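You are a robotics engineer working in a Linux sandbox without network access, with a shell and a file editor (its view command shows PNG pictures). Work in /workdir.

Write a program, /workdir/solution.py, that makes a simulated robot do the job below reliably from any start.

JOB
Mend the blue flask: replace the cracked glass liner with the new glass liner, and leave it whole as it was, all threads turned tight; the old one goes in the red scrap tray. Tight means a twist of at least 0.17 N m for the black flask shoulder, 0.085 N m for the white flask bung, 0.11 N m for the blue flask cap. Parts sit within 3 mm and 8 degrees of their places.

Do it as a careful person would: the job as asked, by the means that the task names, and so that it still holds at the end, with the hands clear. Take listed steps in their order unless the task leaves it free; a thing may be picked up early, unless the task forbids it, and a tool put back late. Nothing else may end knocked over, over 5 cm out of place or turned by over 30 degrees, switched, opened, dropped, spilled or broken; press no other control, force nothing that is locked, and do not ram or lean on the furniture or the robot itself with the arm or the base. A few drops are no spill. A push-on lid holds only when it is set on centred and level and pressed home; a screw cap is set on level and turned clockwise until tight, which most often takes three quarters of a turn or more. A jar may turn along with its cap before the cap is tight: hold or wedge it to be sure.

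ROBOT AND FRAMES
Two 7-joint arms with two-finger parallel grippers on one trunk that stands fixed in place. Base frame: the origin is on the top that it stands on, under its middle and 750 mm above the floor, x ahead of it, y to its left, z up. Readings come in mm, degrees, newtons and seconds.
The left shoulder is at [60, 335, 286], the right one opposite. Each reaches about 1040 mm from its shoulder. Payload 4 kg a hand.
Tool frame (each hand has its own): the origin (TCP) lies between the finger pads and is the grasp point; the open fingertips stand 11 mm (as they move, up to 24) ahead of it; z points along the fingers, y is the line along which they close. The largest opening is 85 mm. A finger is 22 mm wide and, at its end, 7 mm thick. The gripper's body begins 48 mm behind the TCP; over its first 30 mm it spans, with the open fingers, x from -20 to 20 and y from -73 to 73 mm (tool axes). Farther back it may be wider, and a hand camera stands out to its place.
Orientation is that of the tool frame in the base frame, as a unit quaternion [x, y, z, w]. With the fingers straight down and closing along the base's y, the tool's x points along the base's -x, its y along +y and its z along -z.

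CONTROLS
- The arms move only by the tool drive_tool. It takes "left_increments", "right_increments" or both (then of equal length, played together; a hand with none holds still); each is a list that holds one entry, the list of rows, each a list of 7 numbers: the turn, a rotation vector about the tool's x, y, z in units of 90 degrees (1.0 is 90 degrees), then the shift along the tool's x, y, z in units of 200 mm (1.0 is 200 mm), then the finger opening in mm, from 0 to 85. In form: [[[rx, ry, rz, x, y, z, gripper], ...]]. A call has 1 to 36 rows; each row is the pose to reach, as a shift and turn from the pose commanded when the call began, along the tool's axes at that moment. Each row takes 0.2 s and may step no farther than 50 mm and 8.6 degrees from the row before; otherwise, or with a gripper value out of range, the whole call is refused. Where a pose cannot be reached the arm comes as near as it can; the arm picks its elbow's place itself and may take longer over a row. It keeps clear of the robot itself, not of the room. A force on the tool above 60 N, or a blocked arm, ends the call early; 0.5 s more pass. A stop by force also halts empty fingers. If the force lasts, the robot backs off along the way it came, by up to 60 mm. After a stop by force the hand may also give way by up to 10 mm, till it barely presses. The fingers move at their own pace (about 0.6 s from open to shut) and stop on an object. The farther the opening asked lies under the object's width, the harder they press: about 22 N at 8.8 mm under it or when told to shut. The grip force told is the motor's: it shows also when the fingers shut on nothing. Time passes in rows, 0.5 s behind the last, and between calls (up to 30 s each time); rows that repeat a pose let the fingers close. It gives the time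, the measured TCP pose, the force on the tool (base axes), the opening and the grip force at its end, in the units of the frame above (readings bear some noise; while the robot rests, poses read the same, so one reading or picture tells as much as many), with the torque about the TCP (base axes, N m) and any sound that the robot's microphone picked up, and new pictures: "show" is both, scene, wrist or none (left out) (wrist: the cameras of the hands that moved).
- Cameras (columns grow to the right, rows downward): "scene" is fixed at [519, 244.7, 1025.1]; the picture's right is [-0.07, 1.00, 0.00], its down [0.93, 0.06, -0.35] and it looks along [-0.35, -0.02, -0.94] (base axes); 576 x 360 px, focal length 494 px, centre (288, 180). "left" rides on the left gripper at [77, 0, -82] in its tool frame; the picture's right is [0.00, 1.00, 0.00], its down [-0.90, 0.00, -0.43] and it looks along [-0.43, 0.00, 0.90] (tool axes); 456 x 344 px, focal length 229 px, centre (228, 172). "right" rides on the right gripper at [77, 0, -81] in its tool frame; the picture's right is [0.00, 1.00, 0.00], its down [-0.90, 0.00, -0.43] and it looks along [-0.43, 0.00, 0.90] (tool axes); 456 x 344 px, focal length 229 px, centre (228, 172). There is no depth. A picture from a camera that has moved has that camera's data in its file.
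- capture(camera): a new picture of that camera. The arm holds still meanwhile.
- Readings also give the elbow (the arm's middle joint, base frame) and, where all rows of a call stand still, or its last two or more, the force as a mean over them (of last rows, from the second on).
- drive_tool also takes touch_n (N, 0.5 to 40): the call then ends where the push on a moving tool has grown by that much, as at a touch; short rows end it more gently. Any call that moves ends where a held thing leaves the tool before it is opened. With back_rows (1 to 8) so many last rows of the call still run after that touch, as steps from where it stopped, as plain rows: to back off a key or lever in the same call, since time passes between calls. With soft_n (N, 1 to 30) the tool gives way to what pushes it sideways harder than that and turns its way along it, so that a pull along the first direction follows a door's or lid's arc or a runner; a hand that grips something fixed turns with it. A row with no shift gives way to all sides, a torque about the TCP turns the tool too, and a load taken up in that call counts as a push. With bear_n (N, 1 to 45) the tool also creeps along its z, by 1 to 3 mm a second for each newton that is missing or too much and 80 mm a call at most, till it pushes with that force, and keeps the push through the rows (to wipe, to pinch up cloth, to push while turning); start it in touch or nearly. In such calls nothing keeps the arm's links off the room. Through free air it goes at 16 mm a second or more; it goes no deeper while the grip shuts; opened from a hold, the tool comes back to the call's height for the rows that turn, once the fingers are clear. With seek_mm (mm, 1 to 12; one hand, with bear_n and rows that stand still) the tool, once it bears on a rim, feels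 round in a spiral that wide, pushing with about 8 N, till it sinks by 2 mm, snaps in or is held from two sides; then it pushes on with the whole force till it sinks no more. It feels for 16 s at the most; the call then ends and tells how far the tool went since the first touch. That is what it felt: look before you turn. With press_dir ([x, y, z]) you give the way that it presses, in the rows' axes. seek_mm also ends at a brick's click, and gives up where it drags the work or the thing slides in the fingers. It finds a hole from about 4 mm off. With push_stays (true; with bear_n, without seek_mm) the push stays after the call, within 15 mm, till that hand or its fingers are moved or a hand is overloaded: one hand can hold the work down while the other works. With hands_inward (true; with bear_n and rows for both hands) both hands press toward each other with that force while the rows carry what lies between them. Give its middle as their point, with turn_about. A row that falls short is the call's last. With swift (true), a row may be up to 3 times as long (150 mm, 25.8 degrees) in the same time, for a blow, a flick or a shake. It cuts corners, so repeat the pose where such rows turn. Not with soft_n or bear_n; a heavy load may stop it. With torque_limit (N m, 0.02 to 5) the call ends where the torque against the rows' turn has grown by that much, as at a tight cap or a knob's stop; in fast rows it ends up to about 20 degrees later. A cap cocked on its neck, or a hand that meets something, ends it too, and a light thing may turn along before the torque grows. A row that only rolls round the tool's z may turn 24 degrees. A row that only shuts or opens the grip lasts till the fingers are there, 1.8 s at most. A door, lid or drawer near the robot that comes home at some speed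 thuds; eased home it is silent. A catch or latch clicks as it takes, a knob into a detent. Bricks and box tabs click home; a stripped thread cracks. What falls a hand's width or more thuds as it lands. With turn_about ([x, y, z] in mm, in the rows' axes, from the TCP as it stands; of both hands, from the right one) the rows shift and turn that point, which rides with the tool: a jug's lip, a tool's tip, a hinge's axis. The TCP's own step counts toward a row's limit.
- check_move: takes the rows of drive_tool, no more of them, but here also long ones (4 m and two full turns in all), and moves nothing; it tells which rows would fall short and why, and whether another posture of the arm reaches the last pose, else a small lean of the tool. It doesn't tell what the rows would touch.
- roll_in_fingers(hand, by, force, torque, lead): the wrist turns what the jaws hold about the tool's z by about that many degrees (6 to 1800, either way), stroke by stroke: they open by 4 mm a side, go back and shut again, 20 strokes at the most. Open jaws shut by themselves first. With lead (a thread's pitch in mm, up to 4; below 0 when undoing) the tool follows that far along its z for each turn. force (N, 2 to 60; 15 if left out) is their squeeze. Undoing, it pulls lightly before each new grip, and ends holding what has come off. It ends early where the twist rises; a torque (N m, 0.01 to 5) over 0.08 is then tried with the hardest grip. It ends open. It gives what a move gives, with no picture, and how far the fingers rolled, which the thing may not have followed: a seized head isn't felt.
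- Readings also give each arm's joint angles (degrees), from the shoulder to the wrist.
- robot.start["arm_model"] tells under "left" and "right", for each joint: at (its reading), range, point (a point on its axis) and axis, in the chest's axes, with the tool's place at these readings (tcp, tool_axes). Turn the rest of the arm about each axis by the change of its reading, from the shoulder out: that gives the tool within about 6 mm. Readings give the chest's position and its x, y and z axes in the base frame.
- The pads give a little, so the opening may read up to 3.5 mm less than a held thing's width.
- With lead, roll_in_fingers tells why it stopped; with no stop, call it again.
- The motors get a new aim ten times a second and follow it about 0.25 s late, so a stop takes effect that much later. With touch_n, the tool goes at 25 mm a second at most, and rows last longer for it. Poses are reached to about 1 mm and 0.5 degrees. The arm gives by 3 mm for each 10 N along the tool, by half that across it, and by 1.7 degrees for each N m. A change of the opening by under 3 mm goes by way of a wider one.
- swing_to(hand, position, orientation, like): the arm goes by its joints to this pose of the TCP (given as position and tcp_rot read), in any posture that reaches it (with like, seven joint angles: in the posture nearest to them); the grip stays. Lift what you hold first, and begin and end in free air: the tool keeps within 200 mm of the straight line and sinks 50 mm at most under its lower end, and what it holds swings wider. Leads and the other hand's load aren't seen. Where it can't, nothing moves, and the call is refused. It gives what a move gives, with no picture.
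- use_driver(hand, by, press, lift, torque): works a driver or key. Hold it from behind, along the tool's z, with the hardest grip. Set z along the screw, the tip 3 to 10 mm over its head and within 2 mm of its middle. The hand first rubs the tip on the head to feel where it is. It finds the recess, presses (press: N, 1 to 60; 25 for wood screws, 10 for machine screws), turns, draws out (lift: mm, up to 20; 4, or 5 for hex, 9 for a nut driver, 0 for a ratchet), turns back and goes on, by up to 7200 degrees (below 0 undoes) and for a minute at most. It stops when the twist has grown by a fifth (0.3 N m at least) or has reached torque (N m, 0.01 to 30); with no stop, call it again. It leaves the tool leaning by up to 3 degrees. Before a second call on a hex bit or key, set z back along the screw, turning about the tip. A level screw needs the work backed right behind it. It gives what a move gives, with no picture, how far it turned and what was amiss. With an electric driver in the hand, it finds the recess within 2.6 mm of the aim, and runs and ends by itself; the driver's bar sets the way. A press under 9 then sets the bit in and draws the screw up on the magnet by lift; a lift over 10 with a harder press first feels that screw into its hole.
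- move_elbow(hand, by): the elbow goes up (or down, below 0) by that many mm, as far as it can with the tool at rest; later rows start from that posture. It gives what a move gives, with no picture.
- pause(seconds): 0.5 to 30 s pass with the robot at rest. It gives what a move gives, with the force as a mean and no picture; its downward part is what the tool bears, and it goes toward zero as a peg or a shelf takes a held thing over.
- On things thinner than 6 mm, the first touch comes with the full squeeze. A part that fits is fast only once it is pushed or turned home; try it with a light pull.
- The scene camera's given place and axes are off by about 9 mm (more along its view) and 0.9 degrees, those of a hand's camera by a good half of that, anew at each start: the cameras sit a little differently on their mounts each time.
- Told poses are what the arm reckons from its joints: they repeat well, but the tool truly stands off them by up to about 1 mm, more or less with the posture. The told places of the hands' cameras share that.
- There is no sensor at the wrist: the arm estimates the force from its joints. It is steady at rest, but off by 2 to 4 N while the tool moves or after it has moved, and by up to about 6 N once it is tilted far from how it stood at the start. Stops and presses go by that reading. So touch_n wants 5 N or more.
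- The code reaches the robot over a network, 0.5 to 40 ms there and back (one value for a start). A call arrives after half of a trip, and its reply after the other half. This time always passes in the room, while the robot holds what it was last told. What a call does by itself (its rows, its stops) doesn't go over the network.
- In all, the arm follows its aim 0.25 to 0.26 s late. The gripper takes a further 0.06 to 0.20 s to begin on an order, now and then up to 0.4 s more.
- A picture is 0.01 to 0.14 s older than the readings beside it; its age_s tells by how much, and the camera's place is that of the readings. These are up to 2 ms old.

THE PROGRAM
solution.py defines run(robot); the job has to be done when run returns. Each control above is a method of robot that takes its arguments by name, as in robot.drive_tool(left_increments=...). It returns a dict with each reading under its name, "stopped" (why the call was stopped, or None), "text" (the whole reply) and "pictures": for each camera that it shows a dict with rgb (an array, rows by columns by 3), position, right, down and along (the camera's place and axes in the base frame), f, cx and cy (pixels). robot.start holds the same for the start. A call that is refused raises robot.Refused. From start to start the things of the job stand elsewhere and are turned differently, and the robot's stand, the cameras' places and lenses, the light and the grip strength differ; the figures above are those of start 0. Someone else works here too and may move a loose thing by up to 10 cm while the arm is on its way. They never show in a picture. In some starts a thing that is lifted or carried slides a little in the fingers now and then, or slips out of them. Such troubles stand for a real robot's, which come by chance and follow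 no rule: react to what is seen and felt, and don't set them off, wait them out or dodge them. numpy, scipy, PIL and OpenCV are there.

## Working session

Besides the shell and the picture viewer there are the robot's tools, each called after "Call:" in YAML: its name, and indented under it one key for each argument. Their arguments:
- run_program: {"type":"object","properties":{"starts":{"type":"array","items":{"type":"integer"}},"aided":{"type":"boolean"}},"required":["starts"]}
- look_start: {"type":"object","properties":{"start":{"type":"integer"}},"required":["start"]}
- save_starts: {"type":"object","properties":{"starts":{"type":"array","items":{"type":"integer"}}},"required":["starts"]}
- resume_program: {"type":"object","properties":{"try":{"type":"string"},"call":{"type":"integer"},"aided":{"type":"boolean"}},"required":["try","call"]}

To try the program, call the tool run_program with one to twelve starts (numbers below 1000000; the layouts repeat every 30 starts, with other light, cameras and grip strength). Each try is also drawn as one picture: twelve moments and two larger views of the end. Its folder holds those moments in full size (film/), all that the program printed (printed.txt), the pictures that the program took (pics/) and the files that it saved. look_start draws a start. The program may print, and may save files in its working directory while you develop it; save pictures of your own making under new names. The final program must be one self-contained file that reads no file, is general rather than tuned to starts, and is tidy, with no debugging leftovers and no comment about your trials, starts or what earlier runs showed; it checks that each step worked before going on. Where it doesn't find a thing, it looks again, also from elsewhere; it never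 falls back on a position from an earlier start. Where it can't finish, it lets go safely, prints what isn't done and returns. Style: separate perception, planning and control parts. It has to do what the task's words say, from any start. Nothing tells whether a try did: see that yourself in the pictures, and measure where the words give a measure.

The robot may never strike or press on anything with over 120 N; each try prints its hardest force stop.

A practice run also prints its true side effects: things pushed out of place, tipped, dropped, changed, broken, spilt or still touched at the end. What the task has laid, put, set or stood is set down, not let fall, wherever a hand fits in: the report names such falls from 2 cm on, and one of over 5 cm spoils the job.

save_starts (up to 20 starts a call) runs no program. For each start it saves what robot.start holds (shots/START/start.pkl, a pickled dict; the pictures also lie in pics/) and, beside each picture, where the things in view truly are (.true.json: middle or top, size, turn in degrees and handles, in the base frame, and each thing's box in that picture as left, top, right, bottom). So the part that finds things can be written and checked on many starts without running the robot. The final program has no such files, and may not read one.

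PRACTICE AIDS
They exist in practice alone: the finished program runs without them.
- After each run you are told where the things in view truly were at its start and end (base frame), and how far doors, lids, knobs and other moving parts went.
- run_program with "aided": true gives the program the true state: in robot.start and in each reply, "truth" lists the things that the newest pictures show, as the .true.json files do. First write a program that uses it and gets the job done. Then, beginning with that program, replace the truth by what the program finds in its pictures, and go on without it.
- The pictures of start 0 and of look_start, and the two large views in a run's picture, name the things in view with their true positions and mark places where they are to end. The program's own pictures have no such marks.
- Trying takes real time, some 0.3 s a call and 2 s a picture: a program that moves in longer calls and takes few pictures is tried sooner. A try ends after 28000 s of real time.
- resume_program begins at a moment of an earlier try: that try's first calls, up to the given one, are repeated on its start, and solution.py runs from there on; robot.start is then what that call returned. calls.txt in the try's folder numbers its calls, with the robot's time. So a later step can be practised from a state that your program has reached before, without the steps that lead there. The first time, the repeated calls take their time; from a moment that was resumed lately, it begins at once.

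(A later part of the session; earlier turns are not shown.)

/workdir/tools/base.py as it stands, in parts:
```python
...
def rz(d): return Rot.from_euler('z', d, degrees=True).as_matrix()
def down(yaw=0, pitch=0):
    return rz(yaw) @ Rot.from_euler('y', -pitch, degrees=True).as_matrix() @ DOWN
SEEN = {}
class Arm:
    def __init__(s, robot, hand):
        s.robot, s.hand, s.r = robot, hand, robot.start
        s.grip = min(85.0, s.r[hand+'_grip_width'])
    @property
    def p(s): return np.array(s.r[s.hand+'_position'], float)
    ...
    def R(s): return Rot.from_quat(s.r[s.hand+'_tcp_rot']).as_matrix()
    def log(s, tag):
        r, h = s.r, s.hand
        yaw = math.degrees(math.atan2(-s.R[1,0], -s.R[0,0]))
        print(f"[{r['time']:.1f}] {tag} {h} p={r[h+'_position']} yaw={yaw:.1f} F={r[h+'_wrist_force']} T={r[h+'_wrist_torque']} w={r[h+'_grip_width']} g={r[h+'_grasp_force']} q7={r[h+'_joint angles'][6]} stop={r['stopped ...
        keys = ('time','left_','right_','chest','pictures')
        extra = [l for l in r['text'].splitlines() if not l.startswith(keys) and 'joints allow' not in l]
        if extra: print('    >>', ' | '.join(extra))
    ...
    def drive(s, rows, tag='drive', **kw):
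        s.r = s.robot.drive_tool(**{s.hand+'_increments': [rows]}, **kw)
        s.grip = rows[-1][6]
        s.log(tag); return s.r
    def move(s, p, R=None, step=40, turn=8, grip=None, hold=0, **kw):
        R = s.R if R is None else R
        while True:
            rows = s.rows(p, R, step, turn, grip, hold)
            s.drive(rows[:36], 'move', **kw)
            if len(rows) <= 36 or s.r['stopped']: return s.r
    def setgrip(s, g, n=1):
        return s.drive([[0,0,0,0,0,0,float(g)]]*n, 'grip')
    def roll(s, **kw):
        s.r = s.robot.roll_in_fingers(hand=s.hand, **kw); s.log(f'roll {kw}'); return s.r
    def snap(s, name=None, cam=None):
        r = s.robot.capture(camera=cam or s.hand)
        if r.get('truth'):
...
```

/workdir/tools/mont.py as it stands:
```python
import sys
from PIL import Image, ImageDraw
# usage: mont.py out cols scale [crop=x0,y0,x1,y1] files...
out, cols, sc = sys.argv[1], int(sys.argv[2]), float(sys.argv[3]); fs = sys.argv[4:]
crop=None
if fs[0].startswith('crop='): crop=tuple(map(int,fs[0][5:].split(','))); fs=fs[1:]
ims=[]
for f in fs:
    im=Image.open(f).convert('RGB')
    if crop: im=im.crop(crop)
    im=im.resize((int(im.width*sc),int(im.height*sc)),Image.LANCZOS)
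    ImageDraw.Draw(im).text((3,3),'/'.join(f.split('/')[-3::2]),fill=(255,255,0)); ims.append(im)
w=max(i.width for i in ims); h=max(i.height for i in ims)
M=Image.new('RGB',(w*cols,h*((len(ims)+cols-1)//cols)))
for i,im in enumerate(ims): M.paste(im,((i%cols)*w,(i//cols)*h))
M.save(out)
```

```bash
cd /workdir; cat >> tools/base.py <<'EOF'
    def turn(s, deg, step=10, dz=0, grip=None, **kw):
        n = max(1, math.ceil(abs(deg)/step)); g = s.grip if grip is None else grip
        rows = [[0,0,deg*k/n/90,0,0,dz*k/n/200,float(g)] for k in range(1,n+1)]
        return s.drive(rows, f'turn {deg} {kw}', **kw)
    def bear(s, n, rows=3, **kw):
        return s.drive([[0,0,0,0,0,0,float(s.grip)]]*rows, f'bear {n}', bear_n=n, **kw)
EOF
cat > tools/e2.py <<'EOF'
def run(robot):
    a = Arm(robot, 'right')
    a.move([300,-215,330], down(0,0))
    a.move([175,-100,260], down(-45,0)); a.snap()
    a.move([175,-100,178], down(-45,0), step=25)
    a.move([175,-100,178], down(-45,0), step=25)
    a.setgrip(0)
    for f in (8, 14, 20, 30):
        a.bear(f)
        a.turn(-30, step=6, bear_n=f); a.snap()
    a.snap(cam='scene')
EOF
cat tools/base.py tools/e2.py > solution.py
```

```text
(no output)
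```

Call:
run_program:
  starts: [22]
  aided: true

```text
start 22: the program ran to its end; ended at 18 s after 19 calls; force stops 0; side effects: fl shoulder is still touched; fl cup is still touched; picture: runs/006_start22/film.png
truly, at the start (base frame, mm): new glass liner middle [223.0, -239.0, 75.0], turned -40.0 degrees; black flask shoulder middle [175.0, -100.0, 146.0], turned -90.0 degrees; blue flask cap middle [175.0, -100.0, 171.0], turned -90.0 degrees; scrap tray top [215.0, 142.0, 4.0], turned -63.0 degrees; flask leaflet middle [481.0, -115.0, 133.0], turned -81.0 degrees; blue flask case middle [175.0, -100.0, 69.0], turned -90.0 degrees
truly, at the end (base frame, mm): new glass liner middle [223.0, -239.0, 75.0], turned -40.0 degrees; black flask shoulder middle [190.0, -105.0, 149.0], turned -1.0 degrees; blue flask cap middle [193.0, -106.0, 174.0], turned -1.0 degrees; scrap tray top [215.0, 142.0, 4.0], turned -63.0 degrees; blue flask case middle [180.0, -102.0, 72.0], turned -11.0 degrees; flask leaflet middle [481.0, -115.0, 133.0], turned -81.0 degrees; red scrap tray middle [215.0, 142.0, 18.0], turned -63.0 degrees
=None
[7.0] grip right p=[174.5, -100.1, 178.2] yaw=-44.7 F=[-0.8, 0.2, -0.2] T=[-0.03, -0.16, 0.14] w=60.0 g=23.6 q7=77.4 stop=None
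[8.1] bear 8 right p=[174.9, -99.9, 177.8] yaw=-44.7 F=[-0.8, -0.2, 8.8] T=[-0.22, -0.04, 0.35] w=60.0 g=23.9 q7=77.6 stop=None
[9.6] turn -30 {'bear_n': 8} right p=[174.7, -99.7, 177.7] yaw=-15.2 F=[0.4, 0.0, 6.7] T=[-0.25, -0.06, 0.06] w=60.0 g=24.2 q7=106.7 stop=None
       black flask shoulder [175.0, -100.0, 146.0] [64.0, 64.0, 52.0] -61.0 0 [120.0, 173.0]
       blue flask cap [175.0, -100.0, 171.0] [60.0, 60.0, 48.0] -61.0 0 [147.0, 195.0]
       blue flask case [175.0, -100.0, 69.0] [60.0, 60.0, 122.0] -61.0 0 [8.0, 130.0]
[10.8] bear 14 right p=[174.7, -99.5, 176.2] yaw=-14.9 F=[-0.1, -0.8, 12.0] T=[-0.16, 0.26, 0.14] w=60.0 g=24.0 q7=107.3 stop=None
[12.3] turn -30 {'bear_n': 14} right p=[175.2, -98.8, 172.8] yaw=15.1 F=[1.8, -0.6, 12.1] T=[-0.08, 0.25, 0.05] w=59.6 g=23.6 q7=137.1 stop=None
       black flask shoulder [175.0, -99.0, 146.0] [64.0, 64.0, 52.0] -35.0 0 [120.0, 173.0]
       blue flask cap [175.0, -99.0, 171.0] [60.0, 60.0, 48.0] -35.0 0 [147.0, 195.0]
       blue flask case [175.0, -99.0, 69.0] [60.0, 60.0, 122.0] -35.0 0 [8.0, 130.0]
[13.4] bear 20 right p=[175.5, -98.8, 169.2] yaw=15.4 F=[-0.6, 0.3, 12.8] T=[-0.05, -0.13, 0.23] w=59.6 g=23.3 q7=137.7 stop=None
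[14.9] turn -30 {'bear_n': 20} right p=[176.4, -98.8, 166.0] yaw=44.6 F=[-0.9, -2.7, 21.2] T=[-0.16, -0.18, -0.15] w=58.9 g=22.5 q7=166.5 stop=None
       black flask shoulder [176.0, -99.0, 146.0] [64.0, 64.0, 52.0] -11.0 0 [120.0, 173.0]
       blue flask cap [176.0, -99.0, 171.0] [60.0, 60.0, 48.0] -11.0 0 [147.0, 195.0]
       blue flask case [176.0, -99.0, 69.0] [60.0, 60.0, 122.0] -13.0 0 [8.0, 130.0]
[16.0] bear 30 right p=[176.5, -98.6, 165.8] yaw=44.9 F=[-1.3, -3.3, 29.5] T=[-0.27, -0.1, -0.06] w=58.9 g=22.1 q7=166.8 stop=None
[17.7] turn -30 {'bear_n': 30} right p=[193.2, -103.2, 170.2] yaw=57.4 F=[-9.9, 3.8, 7.4] T=[0.53, 0.85, -0.02] w=61.2 g=23.1 q7=176.9 stop=stopped in row 5 (right hand): the held thing left the tool; the commanded pose is now the measured one
    >> stopped in row 5 (right hand): the held thing left the tool; the commanded pose is now the measured one
       black flask shoulder [190.0, -105.0, 149.0] [64.0, 64.0, 52.0] -1.0 7 [118.0, 180.0]
       blue flask cap [193.0, -106.0, 174.0] [60.0, 60.0, 48.0] -1.0 7 [145.0, 202.0]
       blue flask case [180.0, -102.0, 72.0] [60.0, 60.0, 122.0] -11.0 7 [7.0, 137.0]
```

```bash
cd /workdir; cat > tools/kin.py <<'EOF'
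import numpy as np, math
from scipy.spatial.transform import Rotation as Rot
class Chain:
    def __init__(s, start, hand):
        m = start['arm_model'][hand]
        s.origin = np.array(start['chest position'], float)
        s.at = np.array(m['at'], float); s.range = np.array(m['range'], float)
        s.point = np.array(m['point'], float) + s.origin
        s.axis = np.array(m['axis'], float); s.axis /= np.linalg.norm(s.axis, axis=1)[:, None]
        s.tcp = np.array(m['tcp'], float) + s.origin
        s.tool = np.array(m['tool_axes'], float).T
    def fk(s, q):
        R = np.eye(3); t = np.zeros(3); P = []; A = []
        for i in range(7):
            P.append(R @ s.point[i] + t); A.append(R @ s.axis[i])
            Ri = Rot.from_rotvec(s.axis[i]*math.radians(q[i]-s.at[i])).as_matrix()
            t = t + R @ (s.point[i] - Ri @ s.point[i]); R = R @ Ri
        return R @ s.tcp + t, R @ s.tool, np.array(P), np.array(A)
EOF
python3 - <<'EOF'
import sys; sys.path.insert(0,'tools')
from kin import *
import pickle
np.set_printoptions(precision=2,suppress=True)
for st in (0,22):
  d=pickle.load(open(f'shots/{st}/start.pkl','rb'))
  for h in ('left','right'):
    c=Chain(d,h); p,R,P,A=c.fk(np.zeros(7)); print(h,p,R.round(2).tolist()); print(np.c_[P,A])
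EOF
python3 tools/mont.py view/a.png 2 1.4 runs/006_start22/pics/*_scene.png
```

```text
left [  60.22  328.64 1330.59] [[-1.0, -0.0, 0.0], [0.0, -1.0, 0.0], [0.0, 0.0, 1.0]]
[[  60.    330.    157.6     0.      0.     -1.  ]
 [  60.01  335.4   285.9     0.      1.      0.  ]
 [  59.96  341.78  496.29    0.      0.      1.  ]
 [  60.    335.37  706.7     0.      1.     -0.  ]
 [  60.06  329.02  915.14    0.      0.      1.  ]
 [  60.05  328.81 1021.09    0.      1.     -0.  ]
 [  60.14  328.67 1188.49    0.      0.      1.  ]]
right [  59.93 -328.68 1330.54] [[-1.0, 0.0, -0.0], [-0.0, -1.0, -0.0], [-0.0, -0.0, 1.0]]
[[  60.   -330.    157.6     0.      0.      1.  ]
 [  60.01 -335.33  285.9     0.      1.      0.  ]
 [  59.92 -341.77  496.31    0.      0.     -1.  ]
 [  59.98 -335.37  706.64    0.      1.     -0.  ]
 [  59.98 -329.02  915.1     0.     -0.     -1.  ]
 [  59.93 -328.79 1021.04   -0.      1.      0.  ]
 [  59.95 -328.67 1188.54    0.      0.     -1.  ]]
left [  60.28  328.65 1330.57] [[-1.0, -0.0, -0.0], [0.0, -1.0, 0.0], [-0.0, 0.0, 1.0]]
[[  60.2   330.1   157.6     0.      0.     -1.  ]
 [  60.18  335.48  285.9    -0.      1.      0.  ]
 [  60.22  341.83  496.29    0.     -0.      1.  ]
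 [  60.2   335.5   706.71    0.      1.      0.  ]
 [  60.16  329.13  915.16   -0.     -0.      1.  ]
 [  60.24  328.92 1021.07    0.      1.     -0.  ]
 [  60.26  328.7  1188.47   -0.      0.      1.  ]]
right [  60.33 -328.56 1330.48] [[-1.0, 0.0, 0.0], [-0.0, -1.0, 0.0], [0.0, 0.0, 1.0]]
[[  60.2  -329.9   157.6     0.      0.      1.  ]
 [  60.17 -335.29  285.9    -0.      1.      0.  ]
 [  60.24 -341.65  496.34   -0.     -0.     -1.  ]
 [  60.27 -335.31  706.63   -0.      1.     -0.  ]
 [  60.23 -328.93  915.03   -0.     -0.     -1.  ]
 [  60.21 -328.76 1020.98   -0.      1.     -0.  ]
 [  60.29 -328.53 1188.48   -0.     -0.     -1.  ]]
```

View /workdir/runs/006_start22/film.png

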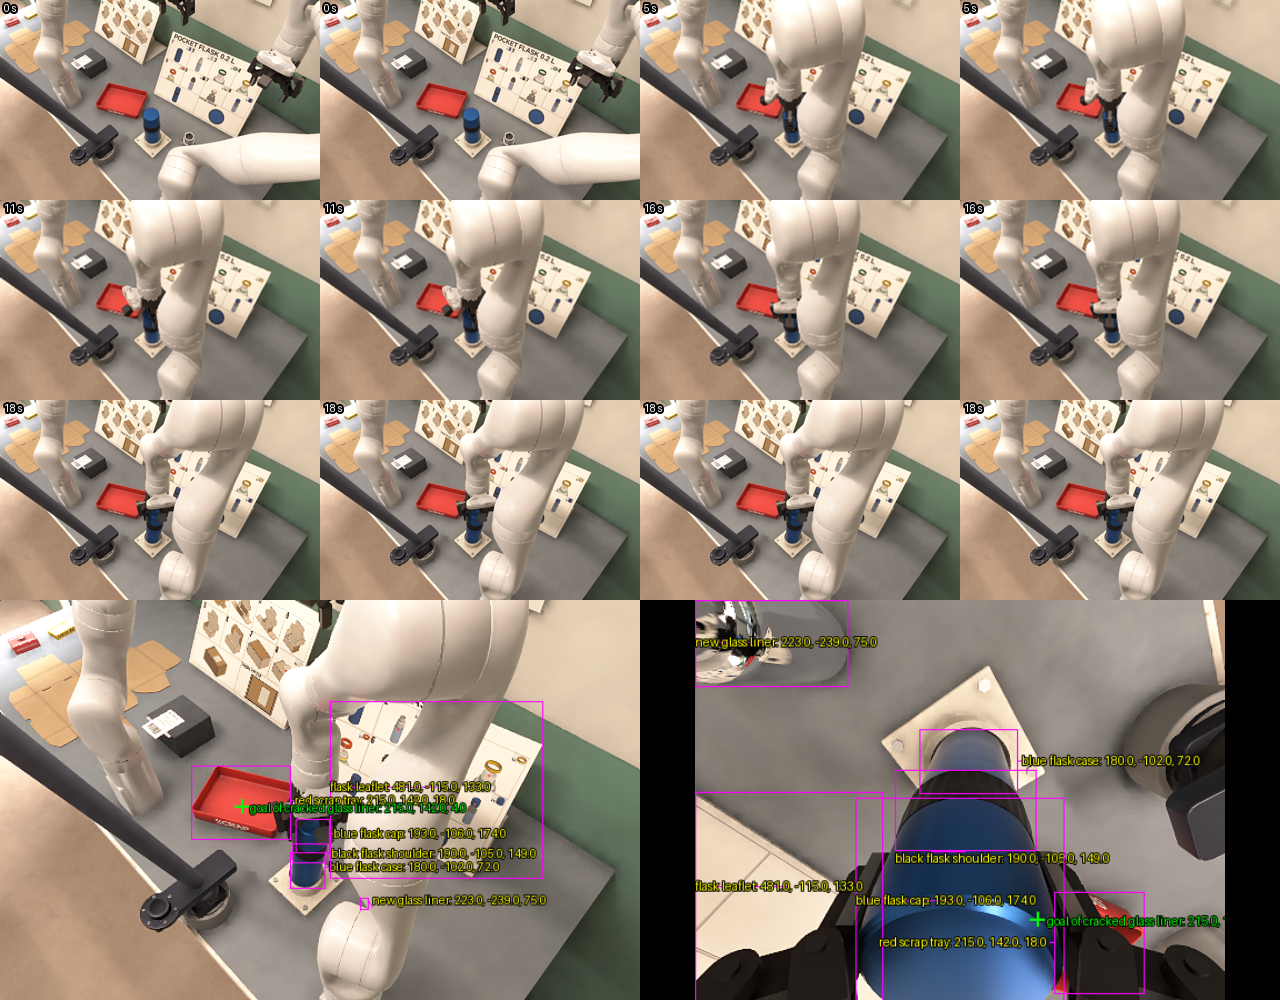

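```bash
cd /workdir; cat >> tools/base.py <<'EOF'
    def pause(s, t=1.0):
        s.r = s.robot.pause(seconds=t); s.log('pause'); return s.r
EOF
cat > tools/e2.py <<'EOF'
def run(robot):
    a = Arm(robot, 'right')
    a.move([300,-215,330], down(0,0))
    a.move([175,-100,260], down(-60,0))
    a.move([175,-100,185], down(-60,0), step=25)
    a.move([175,-100,185], down(-60,0), step=25)
    for g in (85, 76, 70):
        a.setgrip(g)
        a.move([175,-100,140], down(-60,0), step=3, touch_n=6)
        a.move([175,-100,185], down(-60,0), step=25)
    a.move([175,-100,176], down(-60,0), step=25)
    a.setgrip(0)
    a.pause(); a.pause(); a.pause(3)
    for k in range(3):
        a.turn(-10, step=3); a.pause()
    for k in range(3):
        a.turn(10, step=3); a.pause()
    a.snap()
EOF
cat tools/base.py tools/e2.py > solution.py
```

```text
(no output)
```

Call:
run_program:
  starts: [22]
  aided: true

```text
start 22: the program ran to its end; ended at 47 s after 31 calls; force stops 0; side effects: fl cup is still touched; picture: runs/007_start22/film.png
truly, at the start (base frame, mm): new glass liner middle [223.0, -239.0, 75.0], turned -40.0 degrees; black flask shoulder middle [175.0, -100.0, 146.0], turned -90.0 degrees; blue flask cap middle [175.0, -100.0, 171.0], turned -90.0 degrees; scrap tray top [215.0, 142.0, 4.0], turned -63.0 degrees; flask leaflet middle [481.0, -115.0, 133.0], turned -81.0 degrees; blue flask case middle [175.0, -100.0, 69.0], turned -90.0 degrees
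truly, at the end (base frame, mm): new glass liner middle [223.0, -239.0, 75.0], turned -40.0 degrees; black flask shoulder middle [175.0, -100.0, 146.0], turned -90.0 degrees; blue flask cap middle [175.0, -100.0, 171.0], turned -90.0 degrees; scrap tray top [215.0, 142.0, 4.0], turned -63.0 degrees; blue flask case middle [175.0, -100.0, 69.0], turned -90.0 degrees; red scrap tray middle [215.0, 142.0, 18.0], turned -63.0 degrees; flask leaflet middle [481.0, -115.0, 133.0], turned -81.0 degrees
.19, -0.02, 0.12] w=59.6 g=23.9 q7=61.5 stop=None
[25.1] pause right p=[174.7, -99.8, 176.4] yaw=-60.1 F=[-0.2, 0.9, -0.6] T=[-0.18, -0.09, 0.1] w=59.6 g=23.4 q7=61.5 stop=None
[26.6] pause right p=[174.7, -99.8, 176.4] yaw=-60.1 F=[0.1, 0.6, -0.8] T=[-0.18, 0.01, 0.14] w=59.6 g=23.8 q7=61.5 stop=None
[30.1] pause right p=[174.7, -99.8, 176.4] yaw=-60.1 F=[-0.8, 0.6, -0.7] T=[-0.18, -0.1, 0.12] w=59.6 g=24.5 q7=61.4 stop=None
[31.4] turn -10 {} right p=[174.5, -99.7, 176.4] yaw=-49.8 F=[-0.9, -0.2, -0.4] T=[-0.09, -0.05, 0.26] w=59.6 g=23.9 q7=71.3 stop=None
[32.9] pause right p=[174.5, -99.7, 176.4] yaw=-49.8 F=[-0.8, -0.8, -0.7] T=[0.01, -0.07, 0.26] w=59.6 g=23.4 q7=71.3 stop=None
[34.2] turn -10 {} right p=[174.3, -99.6, 176.4] yaw=-39.9 F=[-0.7, -0.7, 0.0] T=[-0.03, -0.19, 0.14] w=59.6 g=23.4 q7=80.9 stop=None
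[35.7] pause right p=[174.3, -99.6, 176.4] yaw=-40.0 F=[-1.0, -0.5, 0.1] T=[-0.05, -0.21, 0.08] w=59.6 g=23.3 q7=80.9 stop=None
[37.0] turn -10 {} right p=[174.4, -100.0, 176.4] yaw=-29.8 F=[-1.0, 0.2, -0.5] T=[0.08, -0.34, 0.24] w=59.6 g=23.5 q7=91.4 stop=None
[38.6] pause right p=[174.4, -100.0, 176.4] yaw=-29.8 F=[-1.0, 0.6, -0.3] T=[-0.02, -0.28, 0.23] w=59.6 g=23.6 q7=91.4 stop=None
[39.9] turn 10 {} right p=[174.5, -100.3, 176.4] yaw=-39.8 F=[-0.9, -0.1, -0.7] T=[-0.03, -0.18, 0.19] w=59.6 g=23.8 q7=81.3 stop=None
[41.4] pause right p=[174.5, -100.3, 176.4] yaw=-39.8 F=[-0.8, -0.4, -0.9] T=[-0.01, -0.11, 0.2] w=59.6 g=23.7 q7=81.3 stop=None
[42.7] turn 10 {} right p=[174.5, -100.2, 176.4] yaw=-49.7 F=[-0.8, -0.1, -0.5] T=[-0.09, -0.03, 0.36] w=59.6 g=23.7 q7=71.5 stop=None
[44.2] pause right p=[174.5, -100.2, 176.4] yaw=-49.7 F=[-1.0, 0.2, -0.5] T=[-0.08, -0.09, 0.29] w=59.6 g=23.9 q7=71.5 stop=None
[45.5] turn 10 {} right p=[174.5, -100.2, 176.4] yaw=-59.9 F=[-0.8, -1.4, 0.6] T=[0.31, -0.05, 0.27] w=59.6 g=23.3 q7=61.3 stop=None
[47.0] pause right p=[174.5, -100.2, 176.4] yaw=-59.9 F=[-1.0, -1.7, 0.4] T=[0.3, -0.01, 0.3] w=59.6 g=23.7 q7=61.3 stop=None
       new glass liner [223.0, -239.0, 75.0] [53.0, 53.0, 150.0] -40.0 0 [0.0, 150.0]
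       black flask shoulder [175.0, -100.0, 146.0] [64.0, 64.0, 52.0] -90.0 0 [120.0, 173.0]
       blue flask cap [175.0, -100.0, 171.0] [60.0, 60.0, 48.0] -90.0 0 [147.0, 195.0]
       scrap tray [215.0, 142.0, 4.0] [194.0, 134.0] -63.0
       blue flask case [175.0, -100.0, 69.0] [60.0, 60.0, 122.0] -90.0 0 [8.0, 130.0]
       red scrap tray [215.0, 142.0, 18.0] [200.0, 140.0, 35.0] -63.0 0 [0.0, 35.0]
```

```bash
cd /workdir; cat $(ls -d runs/*|tail -1)/printed.txt | cut -c1-200 | head -16
```

```text
[1.7] move right p=[299.6, -215.5, 329.8] yaw=0.1 F=[0.2, -1.4, 0.5] T=[0.15, 0.0, 0.1] w=85.1 g=0.0 q7=122.1 stop=None
[3.9] move right p=[175.0, -99.2, 260.4] yaw=-59.8 F=[0.1, -1.3, -0.6] T=[0.24, -0.03, 0.16] w=85.1 g=0.1 q7=52.5 stop=None
[5.2] move right p=[176.0, -100.3, 185.0] yaw=-60.4 F=[0.0, -0.7, 0.6] T=[0.01, 0.1, 0.31] w=85.1 g=0.0 q7=60.2 stop=None
[6.0] move right p=[174.6, -98.7, 185.2] yaw=-59.9 F=[1.0, -0.6, 0.6] T=[0.12, 0.11, 0.09] w=85.1 g=0.0 q7=60.2 stop=None
[6.7] grip right p=[174.6, -98.8, 185.1] yaw=-59.9 F=[0.8, -0.3, 0.5] T=[0.08, 0.07, 0.08] w=85.1 g=0.1 q7=60.3 stop=None
[10.3] move right p=[175.4, -100.0, 146.9] yaw=-60.0 F=[-1.1, -0.7, 1.0] T=[0.04, -0.1, 0.1] w=85.1 g=0.0 q7=69.8 stop=stopped in row 16 (right hand): the force on the tool changed by as much as was a
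    >> stopped in row 16 (right hand): the force on the tool changed by as much as was asked; the commanded pose now lies on the row's line, as far along as the tool got
[11.2] move right p=[175.3, -100.1, 185.4] yaw=-60.0 F=[-0.3, -0.6, -0.7] T=[-0.02, -0.03, 0.14] w=85.1 g=0.1 q7=60.6 stop=None
[12.2] grip right p=[175.3, -100.1, 185.3] yaw=-60.0 F=[0.1, -0.9, -0.5] T=[0.04, 0.03, 0.2] w=75.9 g=0.0 q7=60.6 stop=None
[15.6] move right p=[175.0, -99.6, 150.1] yaw=-60.0 F=[-0.6, 0.9, 1.4] T=[-0.1, -0.02, 0.12] w=77.3 g=1.4 q7=67.8 stop=stopped in row 15 (right hand): the force on the tool changed by as much as was a
    >> stopped in row 15 (right hand): the force on the tool changed by as much as was asked; the commanded pose now lies on the row's line, as far along as the tool got
[16.5] move right p=[174.1, -100.7, 184.8] yaw=-60.0 F=[-0.5, -0.1, 0.2] T=[0.0, -0.04, 0.18] w=76.4 g=0.0 q7=59.8 stop=None
[17.4] grip right p=[174.1, -100.7, 184.7] yaw=-60.0 F=[-0.4, -1.2, 0.3] T=[0.12, -0.08, 0.0] w=69.9 g=0.1 q7=59.9 stop=None
[20.3] move right p=[175.0, -99.1, 154.7] yaw=-60.0 F=[-0.1, -0.7, 1.5] T=[-0.04, -0.17, 0.14] w=70.4 g=0.2 q7=66.5 stop=stopped in row 12 (right hand): the force on the tool changed by as much as was
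    >> stopped in row 12 (right hand): the force on the tool changed by as much as was asked; the commanded pose now lies on the row's line, as far along as the tool got
[21.2] move right p=[175.2, -100.6, 185.4] yaw=-60.1 F=[-1.6, -0.4, -0.9] T=[-0.02, -0.33, 0.2] w=70.4 g=0.0 q7=59.9 stop=None
```

```bash
cd /workdir; python3 - <<'EOF'
s=open('/workdir/tools/base.py').read()
s=s.replace("""        s.r = s.robot.roll_in_fingers(hand=s.hand, **kw); s.log(f'roll {kw}'); return s.r""",
"""        s.r = s.robot.roll_in_fingers(hand=s.hand, **kw); s.log(f'roll {kw}')
        s.grip = 0.0 if s.r[s.hand+'_grasp_force'] > 5 else min(85.0, s.r[s.hand+'_grip_width'])
        return s.r""")
s=s.replace("""stop={r['stopped']}")""","""" + (f" STOP={r['stopped'][:90]}" if r['stopped'] else ''))""")
s=s.replace("keys = ('time','left_','right_','chest','pictures')","keys = ('time','left_','right_','chest','pictures','stopped')")
s+='''    def swing(s, p, R, like=None):
        kw = {} if like is None else {'like': [float(v) for v in like]}
        s.r = s.robot.swing_to(hand=s.hand, position=[float(v) for v in p], orientation=[float(v) for v in Rot.from_matrix(R).as_quat()], **kw)
        s.log('swing'); print('    q', s.r[s.hand+'_joint angles']); return s.r
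def side(az, pitch):
    # tool pointing from azimuth az toward the axis, pitched down; camera on top
    return down(az+180, 90-pitch)
'''
open('/workdir/tools/base.py','w').write(s)
EOF
cat > tools/e3.py <<'EOF'
def run(robot):
    a = Arm(robot, 'right'); b = Arm(robot, 'left')
    F = np.array([175,-50,0.])
    R = side(45, 15); z = R[:,2]; print(R)
    P = F+[0,0,70]
    b.swing(P - 110*z + [0,0,100], R)
    b.move(P - 110*z, R); b.snap()
    b.move(P - 60*z, R); b.snap()
    b.move(P, R, step=15); b.move(P, R); b.setgrip(0); b.snap()
    a.move(F+[0,-100,330], down(30))
    a.move(F+[0,0,260], down(30)); a.snap()
    a.move(F+[0,0,178], down(30), step=25); a.move(F+[0,0,178], down(30))
    a.snap(cam='scene')
    a.roll(by=-90, force=25, lead=-3); a.snap()
    a.roll(by=-180, force=25, lead=-3); a.snap()
    a.roll(by=-900, force=25, lead=-3); a.snap()
    a.move(F+[0,0,260], step=15); b.snap(); a.snap(cam='scene')
EOF
cat tools/base.py tools/e3.py > solution.py
```

```text
(no output)
```

Call:
run_program:
  starts: [9]
  aided: true

```text
start 9: the program ran to its end; ended at 93 s after 24 calls; force stops 0; side effects: fl case is still touched; fl cup is still touched; picture: runs/008_start9/film.png
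truly, at the start (base frame, mm): new glass liner middle [113.0, 182.0, 75.0], turned 68.0 degrees; black flask shoulder middle [175.0, -50.0, 146.0], turned 90.0 degrees; blue flask cap middle [175.0, -50.0, 171.0], turned 90.0 degrees; scrap tray top [256.0, -294.0, 4.0], turned 93.0 degrees; red scrap tray middle [256.0, -294.0, 18.0], turned 93.0 degrees; blue flask case middle [175.0, -50.0, 69.0], turned 90.0 degrees
truly, at the end (base frame, mm): new glass liner middle [113.0, 182.0, 75.0], turned 68.0 degrees; black flask shoulder middle [176.0, -52.0, 147.0], turned 90.0 degrees; white flask bung middle [176.0, -53.0, 173.0], turned 90.0 degrees; blue flask cap middle [173.0, -52.0, 254.0], turned 129.0 degrees; scrap tray top [256.0, -294.0, 4.0], turned 93.0 degrees; blue flask case middle [175.0, -52.0, 70.0], turned 90.0 degrees; red scrap tray middle [256.0, -294.0, 18.0], turned 93.0 degrees; flask leaflet middle [-173.0, -159.0, 133.0], turned 92.0 degrees
175.1, -49.7, 70.0] yaw=-135.2 F=[3.4, -0.6, -1.6] T=[-0.1, -0.02, -0.63] w=85.1 g=0.0 q7=1.9 
[12.6] move left p=[175.1, -49.8, 70.0] yaw=-135.0 F=[3.2, -0.7, -1.4] T=[-0.04, 0.09, -0.46] w=85.1 g=0.1 q7=1.8 
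[14.2] grip left p=[175.1, -49.7, 70.0] yaw=-135.0 F=[3.3, -0.6, -1.3] T=[-0.01, 0.02, -0.43] w=59.6 g=38.5 q7=1.8 
[16.1] move right p=[174.4, -150.3, 330.6] yaw=29.9 F=[0.4, 1.0, -1.1] T=[-0.12, 0.22, 0.06] w=85.1 g=0.1 q7=127.6 
[17.4] move right p=[175.9, -49.4, 259.9] yaw=29.9 F=[0.3, 0.9, 0.2] T=[-0.06, -0.02, 0.07] w=85.1 g=0.1 q7=146.7 
[18.7] move right p=[175.0, -49.6, 177.9] yaw=29.9 F=[-0.3, 0.0, 0.1] T=[-0.03, 0.05, 0.08] w=85.1 g=0.1 q7=161.2 
[19.4] move right p=[174.8, -49.5, 178.2] yaw=29.9 F=[-0.3, -0.2, 0.4] T=[0.04, 0.06, 0.06] w=85.1 g=0.0 q7=161.1 
[40.7] roll {'by': -90, 'force': 25, 'lead': -3} right p=[172.4, -50.5, 179.2] yaw=0.9 F=[0.0, 1.2, -0.7] T=[-0.11, 0.02, -0.11] w=73.6 g=0.1 q7=124.0 
    >> fingers rolled: -90.0 | strokes: 2
       black flask shoulder [175.0, -51.0, 146.0] [64.0, 64.0, 52.0] 90.0 0 [120.0, 173.0]
       blue flask cap [175.0, -51.0, 172.0] [60.0, 60.0, 48.0] 180.0 0 [148.0, 196.0]
       blue flask case [175.0, -51.0, 69.0] [60.0, 60.0, 122.0] 90.0 0 [8.0, 130.0]
[61.5] roll {'by': -180, 'force': 25, 'lead': -3} right p=[190.1, -53.7, 179.0] yaw=0.5 F=[0.1, -1.3, -0.8] T=[0.3, -0.03, -0.03] w=74.3 g=0.0 q7=121.4 
    >> fingers rolled: -180.0 | strokes: 2
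       black flask shoulder [172.0, -53.0, 147.0] [64.0, 64.0, 52.0] 89.0 2 [119.0, 175.0]
       blue flask cap [171.0, -53.0, 175.0] [60.0, 60.0, 48.0] -23.0 2 [149.0, 201.0]
       blue flask case [175.0, -51.0, 70.0] [60.0, 60.0, 122.0] 89.0 2 [8.0, 133.0]
[91.2] roll {'by': -900, 'force': 25, 'lead': -3} right p=[179.0, -51.4, 188.7] yaw=41.1 F=[0.4, 2.3, -0.2] T=[-0.37, 0.19, 0.07] w=59.9 g=37.6 q7=153.7  STOP=it has come off its thread and is still held
    >> fingers rolled: -220.0 | strokes: 3
       black flask shoulder [176.0, -52.0, 147.0] [64.0, 64.0, 52.0] 90.0 1 [120.0, 174.0]
       blue flask cap [176.0, -53.0, 182.0] [60.0, 60.0, 48.0] 129.0 0 [158.0, 206.0]
       blue flask case [175.0, -52.0, 70.0] [60.0, 60.0, 122.0] 90.0 1 [8.0, 132.0]
[92.7] move right p=[175.0, -50.5, 260.8] yaw=41.1 F=[1.4, -0.3, -1.1] T=[0.13, 0.23, 0.04] w=59.9 g=37.9 q7=153.9 
       black flask shoulder [176.0, -52.0, 147.0] [64.0, 64.0, 52.0] 90.0 1 [121.0, 174.0]
       blue flask cap [173.0, -52.0, 254.0] [60.0, 60.0, 48.0] 129.0 0 [229.0, 278.0]
```

```bash
cd /workdir; R=$(ls -d runs/*|tail -1); head -c 3000 $R/printed.txt | cut -c1-200; cat $R/calls.txt | tail -5;  python3 tools/mont.py view/a.png 3 1 $(ls $R/pics/*left.png | tail -4) $(ls $R/pics/*scene.png | tail -2)
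```

```text
[[ 0.1830127   0.70710678 -0.6830127 ]
 [ 0.1830127  -0.70710678 -0.6830127 ]
 [-0.96592583  0.         -0.25881905]]
[8.6] swing left p=[250.1, 24.6, 198.6] yaw=-135.0 F=[2.3, -1.9, -2.4] T=[-0.12, 0.24, -0.55] w=85.1 g=0.0 q7=-13.9 
    q [17.9, 46.5, 7.1, 114.1, -57.2, 89.7, -13.9]
[9.7] move left p=[249.8, 25.8, 98.2] yaw=-135.2 F=[2.9, -2.8, -1.2] T=[-0.09, -0.07, -0.6] w=85.1 g=0.0 q7=-4.3 
       new glass liner [113.0, 182.0, 75.0] [53.0, 53.0, 150.0] 68.0 0 [0.0, 150.0]
       black flask shoulder [175.0, -50.0, 146.0] [64.0, 64.0, 52.0] 90.0 0 [120.0, 173.0]
       blue flask cap [175.0, -50.0, 171.0] [60.0, 60.0, 48.0] 90.0 0 [147.0, 195.0]
       scrap tray [256.0, -294.0, 4.0] [194.0, 134.0] 93.0
       blue flask case [175.0, -50.0, 69.0] [60.0, 60.0, 122.0] 90.0 0 [8.0, 130.0]
       red scrap tray [256.0, -294.0, 18.0] [200.0, 140.0, 35.0] 93.0 0 [0.0, 35.0]
[10.6] move left p=[215.8, -9.4, 85.2] yaw=-135.1 F=[2.9, -1.7, -2.5] T=[-0.11, 0.07, -0.66] w=85.1 g=0.1 q7=-1.7 
[11.9] move left p=[175.1, -49.7, 70.0] yaw=-135.2 F=[3.4, -0.6, -1.6] T=[-0.1, -0.02, -0.63] w=85.1 g=0.0 q7=1.9 
[12.6] move left p=[175.1, -49.8, 70.0] yaw=-135.0 F=[3.2, -0.7, -1.4] T=[-0.04, 0.09, -0.46] w=85.1 g=0.1 q7=1.8 
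[14.2] grip left p=[175.1, -49.7, 70.0] yaw=-135.0 F=[3.3, -0.6, -1.3] T=[-0.01, 0.02, -0.43] w=59.6 g=38.5 q7=1.8 
[16.1] move right p=[174.4, -150.3, 330.6] yaw=29.9 F=[0.4, 1.0, -1.1] T=[-0.12, 0.22, 0.06] w=85.1 g=0.1 q7=127.6 
[17.4] move right p=[175.9, -49.4, 259.9] yaw=29.9 F=[0.3, 0.9, 0.2] T=[-0.06, -0.02, 0.07] w=85.1 g=0.1 q7=146.7 
[18.7] move right p=[175.0, -49.6, 177.9] yaw=29.9 F=[-0.3, 0.0, 0.1] T=[-0.03, 0.05, 0.08] w=85.1 g=0.1 q7=161.2 
[19.4] move right p=[174.8, -49.5, 178.2] yaw=29.9 F=[-0.3, -0.2, 0.4] T=[0.04, 0.06, 0.06] w=85.1 g=0.0 q7=161.1 
[40.7] roll {'by': -90, 'force': 25, 'lead': -3} right p=[172.4, -50.5, 179.2] yaw=0.9 F=[0.0, 1.2, -0.7] T=[-0.11, 0.02, -0.11] w=73.6 g=0.1 q7=124.0 
    >> fingers rolled: -90.0 | strokes: 2
       black flask shoulder [175.0, -51.0, 146.0] [64.0, 64.0, 52.0] 90.0 0 [120.0, 173.0]
       blue flask cap [175.0, -51.0, 172.0] [60.0, 60.0, 48.0] 180.0 0 [148.0, 196.0]
       blue flask case [175.0, -51.0, 69.0] [60.0, 60.0, 122.0] 90.0 0 [8.0, 130.0]
[61.5] roll {'by': -180, 'force': 25, 'lead': -3} right p=[190.1, -53.7, 179.0] yaw=0.5 F=[0.1, -1.3, -0.8] T=[0.3, -0.03, -0.03] w=74.3 g=0.0 q7=121.4 
    >> fingers rolled: -180.0 | strokes: 2
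       black flask shoulder [172.0, -53.0, 147.0] [64.0, 64.0, 52.0] 89.0 2 [119.0, 175.0]
       blue flask cap [171.0, -53.0, 175.0] [60.0, 60.0, 48.0] -23.0 2 [149.0, 201.0]
       blue flask case [175.0, -51.0, 70.0] [60.0, 60.0, 122.0] 89.0 2 [8.0, 133.0]
[91.2] roll {'by': -900, 'force': 25, 'lead': -3} right p=[179.0, -51.4, 188.7] yaw=41.1 F=[0.4, 2.3, -0.2] T=[-0.37, 0.19, 0.07] w=59.9 g=37.6 q7=153.7  STOP=it has come off its thread and is still h
    >> fingers rolled: -220.0 | strokes: 3
       black flask shoulder [176
20 91.2 s roll_in_fingers
21 91.2 s capture
22 92.7 s drive_tool
23 92.7 s capture
24 92.7 s capture
```

View /workdir/view/a.png

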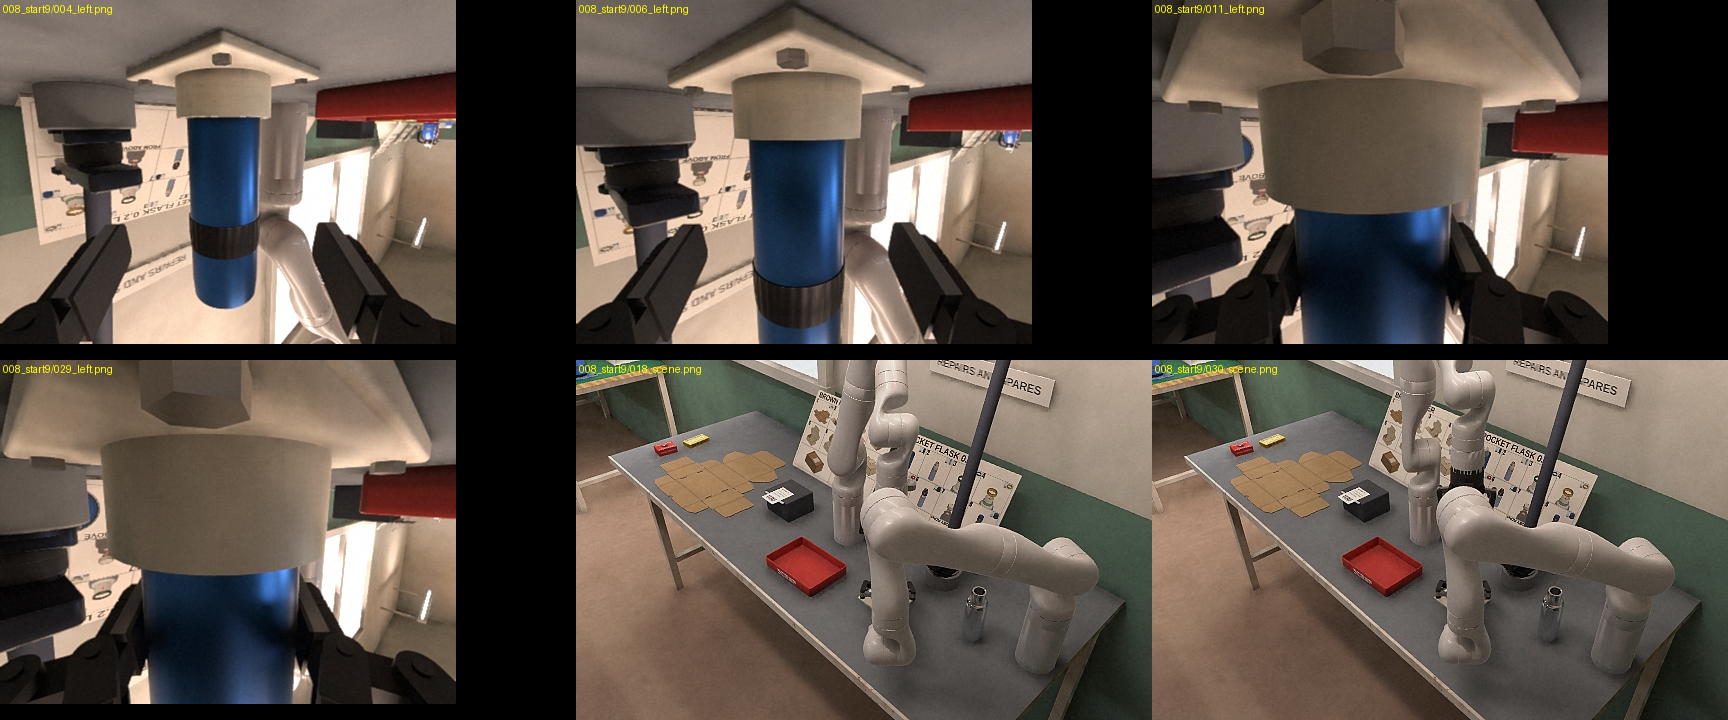

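```bash
cd /workdir; python3 - <<'EOF'
s=open('/workdir/tools/base.py').read()
s=s.replace("""        s.grip = min(85.0, s.r[hand+'_grip_width'])""","""        s.grip = 0.0 if s.r[hand+'_grasp_force'] > 5 else min(85.0, s.r[hand+'_grip_width'])""")
s=s.replace("    return down(az+180, 90-pitch)","    return down(az+180, 90-pitch) @ rz(180)")
s=s.replace("    def log(s, tag):\n","    def log(s, tag):\n        if QUIET and tag in ('move',) and not s.r['stopped']: return\n")
s=s.replace("SEEN = {}","SEEN = {}\nQUIET = True")
s+='''
def yaw_of(a): return math.degrees(math.atan2(-a.R[1,0], -a.R[0,0]))
def spin(a, p, yaw, step=20, **kw):
    # pure roll to an absolute yaw (no wrap), then settle on p
    d = yaw - yaw_of(a)
    if abs(d) > 1: a.turn(-d, step=step, **kw)
    a.move(p, down(yaw))
'''
open('/workdir/tools/base.py','w').write(s)
EOF
cat > tools/e3.py <<'EOF'
def run(robot):
    a = Arm(robot, 'right'); b = Arm(robot, 'left')
    F = np.array([175,-51,0.])
    a.move([275,-135,260], down(0))
    a.move([275,-135,50], down(0))
    a.move([275,-135,20], down(0), step=4, touch_n=5); a.setgrip(85)
    a.move([275,-135,260], down(0))
    a.move(F+[0,0,250], down(0)); a.snap()
    a.move(F+[0,0,205], down(0)); a.snap()
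    a.setgrip(60)
    spin(a, F+[0,0,205], -140)
    for k in range(3):
        a.move(F+[0,0,192+1.2*k], down(-140), step=10); a.move(F+[0,0,192+1.2*k], down(-140))
        a.setgrip(0)
        a.turn(-160, step=12, dz=-1.2); a.snap()
        z = a.p[2]
        a.move(F+[0,0,z+4], step=1, touch_n=6); a.log('pull'); a.snap()
        if not a.r['stopped']: break
        a.move(F+[0,0,z]); a.setgrip(55)
        spin(a, F+[0,0,z], -140)
    a.snap(cam='scene')
EOF
cat tools/base.py tools/e3.py > solution.py
```

```text
(no output)
```

Call:
resume_program:
  try: "runs/008_start9"
  call: 22
  aided: true

```text
start 9: the program ran to its end; ended at 115 s after 20 calls; force stops 0; side effects: fl case is still touched; fl stopper is still touched; picture: runs/009_start9/film.png
truly, at the start (base frame, mm): new glass liner middle [113.0, 182.0, 75.0], turned 68.0 degrees; black flask shoulder middle [175.0, -50.0, 146.0], turned 90.0 degrees; blue flask cap middle [175.0, -50.0, 171.0], turned 90.0 degrees; scrap tray top [256.0, -294.0, 4.0], turned 93.0 degrees; red scrap tray middle [256.0, -294.0, 18.0], turned 93.0 degrees; blue flask case middle [175.0, -50.0, 69.0], turned 90.0 degrees
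truly, at the end (base frame, mm): new glass liner middle [113.0, 182.0, 75.0], turned 68.0 degrees; black flask shoulder middle [175.0, -51.0, 147.0], turned 90.0 degrees; white flask bung middle [175.0, -51.0, 174.0], turned -111.0 degrees; blue flask cap middle [273.0, -135.0, 24.0], turned 88.0 degrees; scrap tray top [256.0, -294.0, 4.0], turned 93.0 degrees; blue flask case middle [175.0, -51.0, 70.0], turned 90.0 degrees; red scrap tray middle [256.0, -294.0, 18.0], turned 93.0 degrees; flask leaflet middle [-173.0, -159.0, 133.0], turned 92.0 degrees
[98.0] move right p=[275.8, -134.7, 31.4] yaw=0.1 F=[-0.6, 1.0, 0.1] T=[0.07, 0.1, 0.04] w=59.9 g=38.0 q7=142.4  STOP=stopped in row 7 (right hand): the force on the tool changed by as much as was asked; the 
[98.9] grip right p=[275.8, -134.7, 31.3] yaw=0.1 F=[-0.1, 1.6, -0.5] T=[-0.02, 0.21, 0.07] w=84.8 g=0.0 q7=142.4 
       new glass liner [113.0, 182.0, 75.0] [53.0, 53.0, 150.0] 68.0 0 [0.0, 150.0]
       black flask shoulder [176.0, -52.0, 147.0] [64.0, 64.0, 52.0] 90.0 1 [120.0, 174.0]
       white flask bung [176.0, -53.0, 172.0] [38.0, 38.0, 30.0] 90.0 1 [157.0, 188.0]
       blue flask cap [273.0, -135.0, 24.0] [60.0, 60.0, 48.0] 88.0 0 [0.0, 48.0]
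       scrap tray [256.0, -294.0, 4.0] [194.0, 134.0] 93.0
       blue flask case [175.0, -52.0, 70.0] [60.0, 60.0, 122.0] 90.0 1 [8.0, 131.0]
       red scrap tray [256.0, -294.0, 18.0] [200.0, 140.0, 35.0] 93.0 0 [0.0, 35.0]
[103.9] grip right p=[174.6, -51.7, 205.4] yaw=-0.0 F=[-0.5, -0.2, -0.5] T=[0.06, -0.06, 0.08] w=59.9 g=0.1 q7=111.2 
[106.5] turn 140.0 {} right p=[174.9, -50.8, 205.2] yaw=-140.3 F=[1.4, 1.3, -0.2] T=[-0.19, 0.24, 0.06] w=59.9 g=0.2 q7=1.3 
[110.2] grip right p=[175.8, -50.7, 195.6] yaw=-139.8 F=[0.7, -0.9, 10.1] T=[-0.26, 0.18, 0.09] w=38.0 g=38.4 q7=3.0 
[113.6] turn -160 {} right p=[175.5, -51.3, 196.9] yaw=19.9 F=[2.0, -2.5, 11.7] T=[-0.14, 0.32, 0.14] w=38.0 g=38.6 q7=142.0 
       black flask shoulder [175.0, -51.0, 146.0] [64.0, 64.0, 52.0] 90.0 0 [120.0, 173.0]
       white flask bung [175.0, -51.0, 173.0] [38.0, 38.0, 30.0] -111.0 0 [158.0, 188.0]
       blue flask case [175.0, -51.0, 69.0] [60.0, 60.0, 122.0] 90.0 0 [8.0, 130.0]
[115.1] pull right p=[174.9, -51.3, 197.4] yaw=20.0 F=[2.7, -1.9, -0.8] T=[-0.09, 0.09, 0.02] w=38.0 g=38.6 q7=141.8 
       black flask shoulder [175.0, -51.0, 147.0] [64.0, 64.0, 52.0] 90.0 0 [120.0, 173.0]
       white flask bung [175.0, -51.0, 174.0] [38.0, 38.0, 30.0] -111.0 0 [158.0, 189.0]
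       blue flask case [175.0, -51.0, 70.0] [60.0, 60.0, 122.0] 90.0 0 [8.0, 131.0]
```

```bash
cd /workdir; cat > tools/e3.py <<'EOF'
def run(robot):
    a = Arm(robot, 'right'); b = Arm(robot, 'left')
    F = np.array([175,-51,0.])
    for k in range(3):
        z = 199+1.2*k
        a.setgrip(55)
        spin(a, F+[0,0,z], -140)
        a.move(F+[0,0,z], down(-140))
        a.setgrip(0)
        a.turn(-160, step=12, dz=-1.2); a.snap()
    a.move(F+[0,0,250], step=4, touch_n=8); a.log('pull'); a.snap()
    a.move([280,30,260], down(0)); a.snap()
    a.move([290,-30,260], down(0))
    b.setgrip(85)
    R = b.R; P = b.p
    b.move(P - 120*R[:,2], R)
    b.move(P - 120*R[:,2] + [0,0,130], R); b.snap()
    a.snap(cam='scene')
EOF
cat tools/base.py tools/e3.py > solution.py; tail -3 runs/009_start9/calls.txt
```

```text
40 115.1 s drive_tool
41 115.1 s capture
42 115.1 s capture
```

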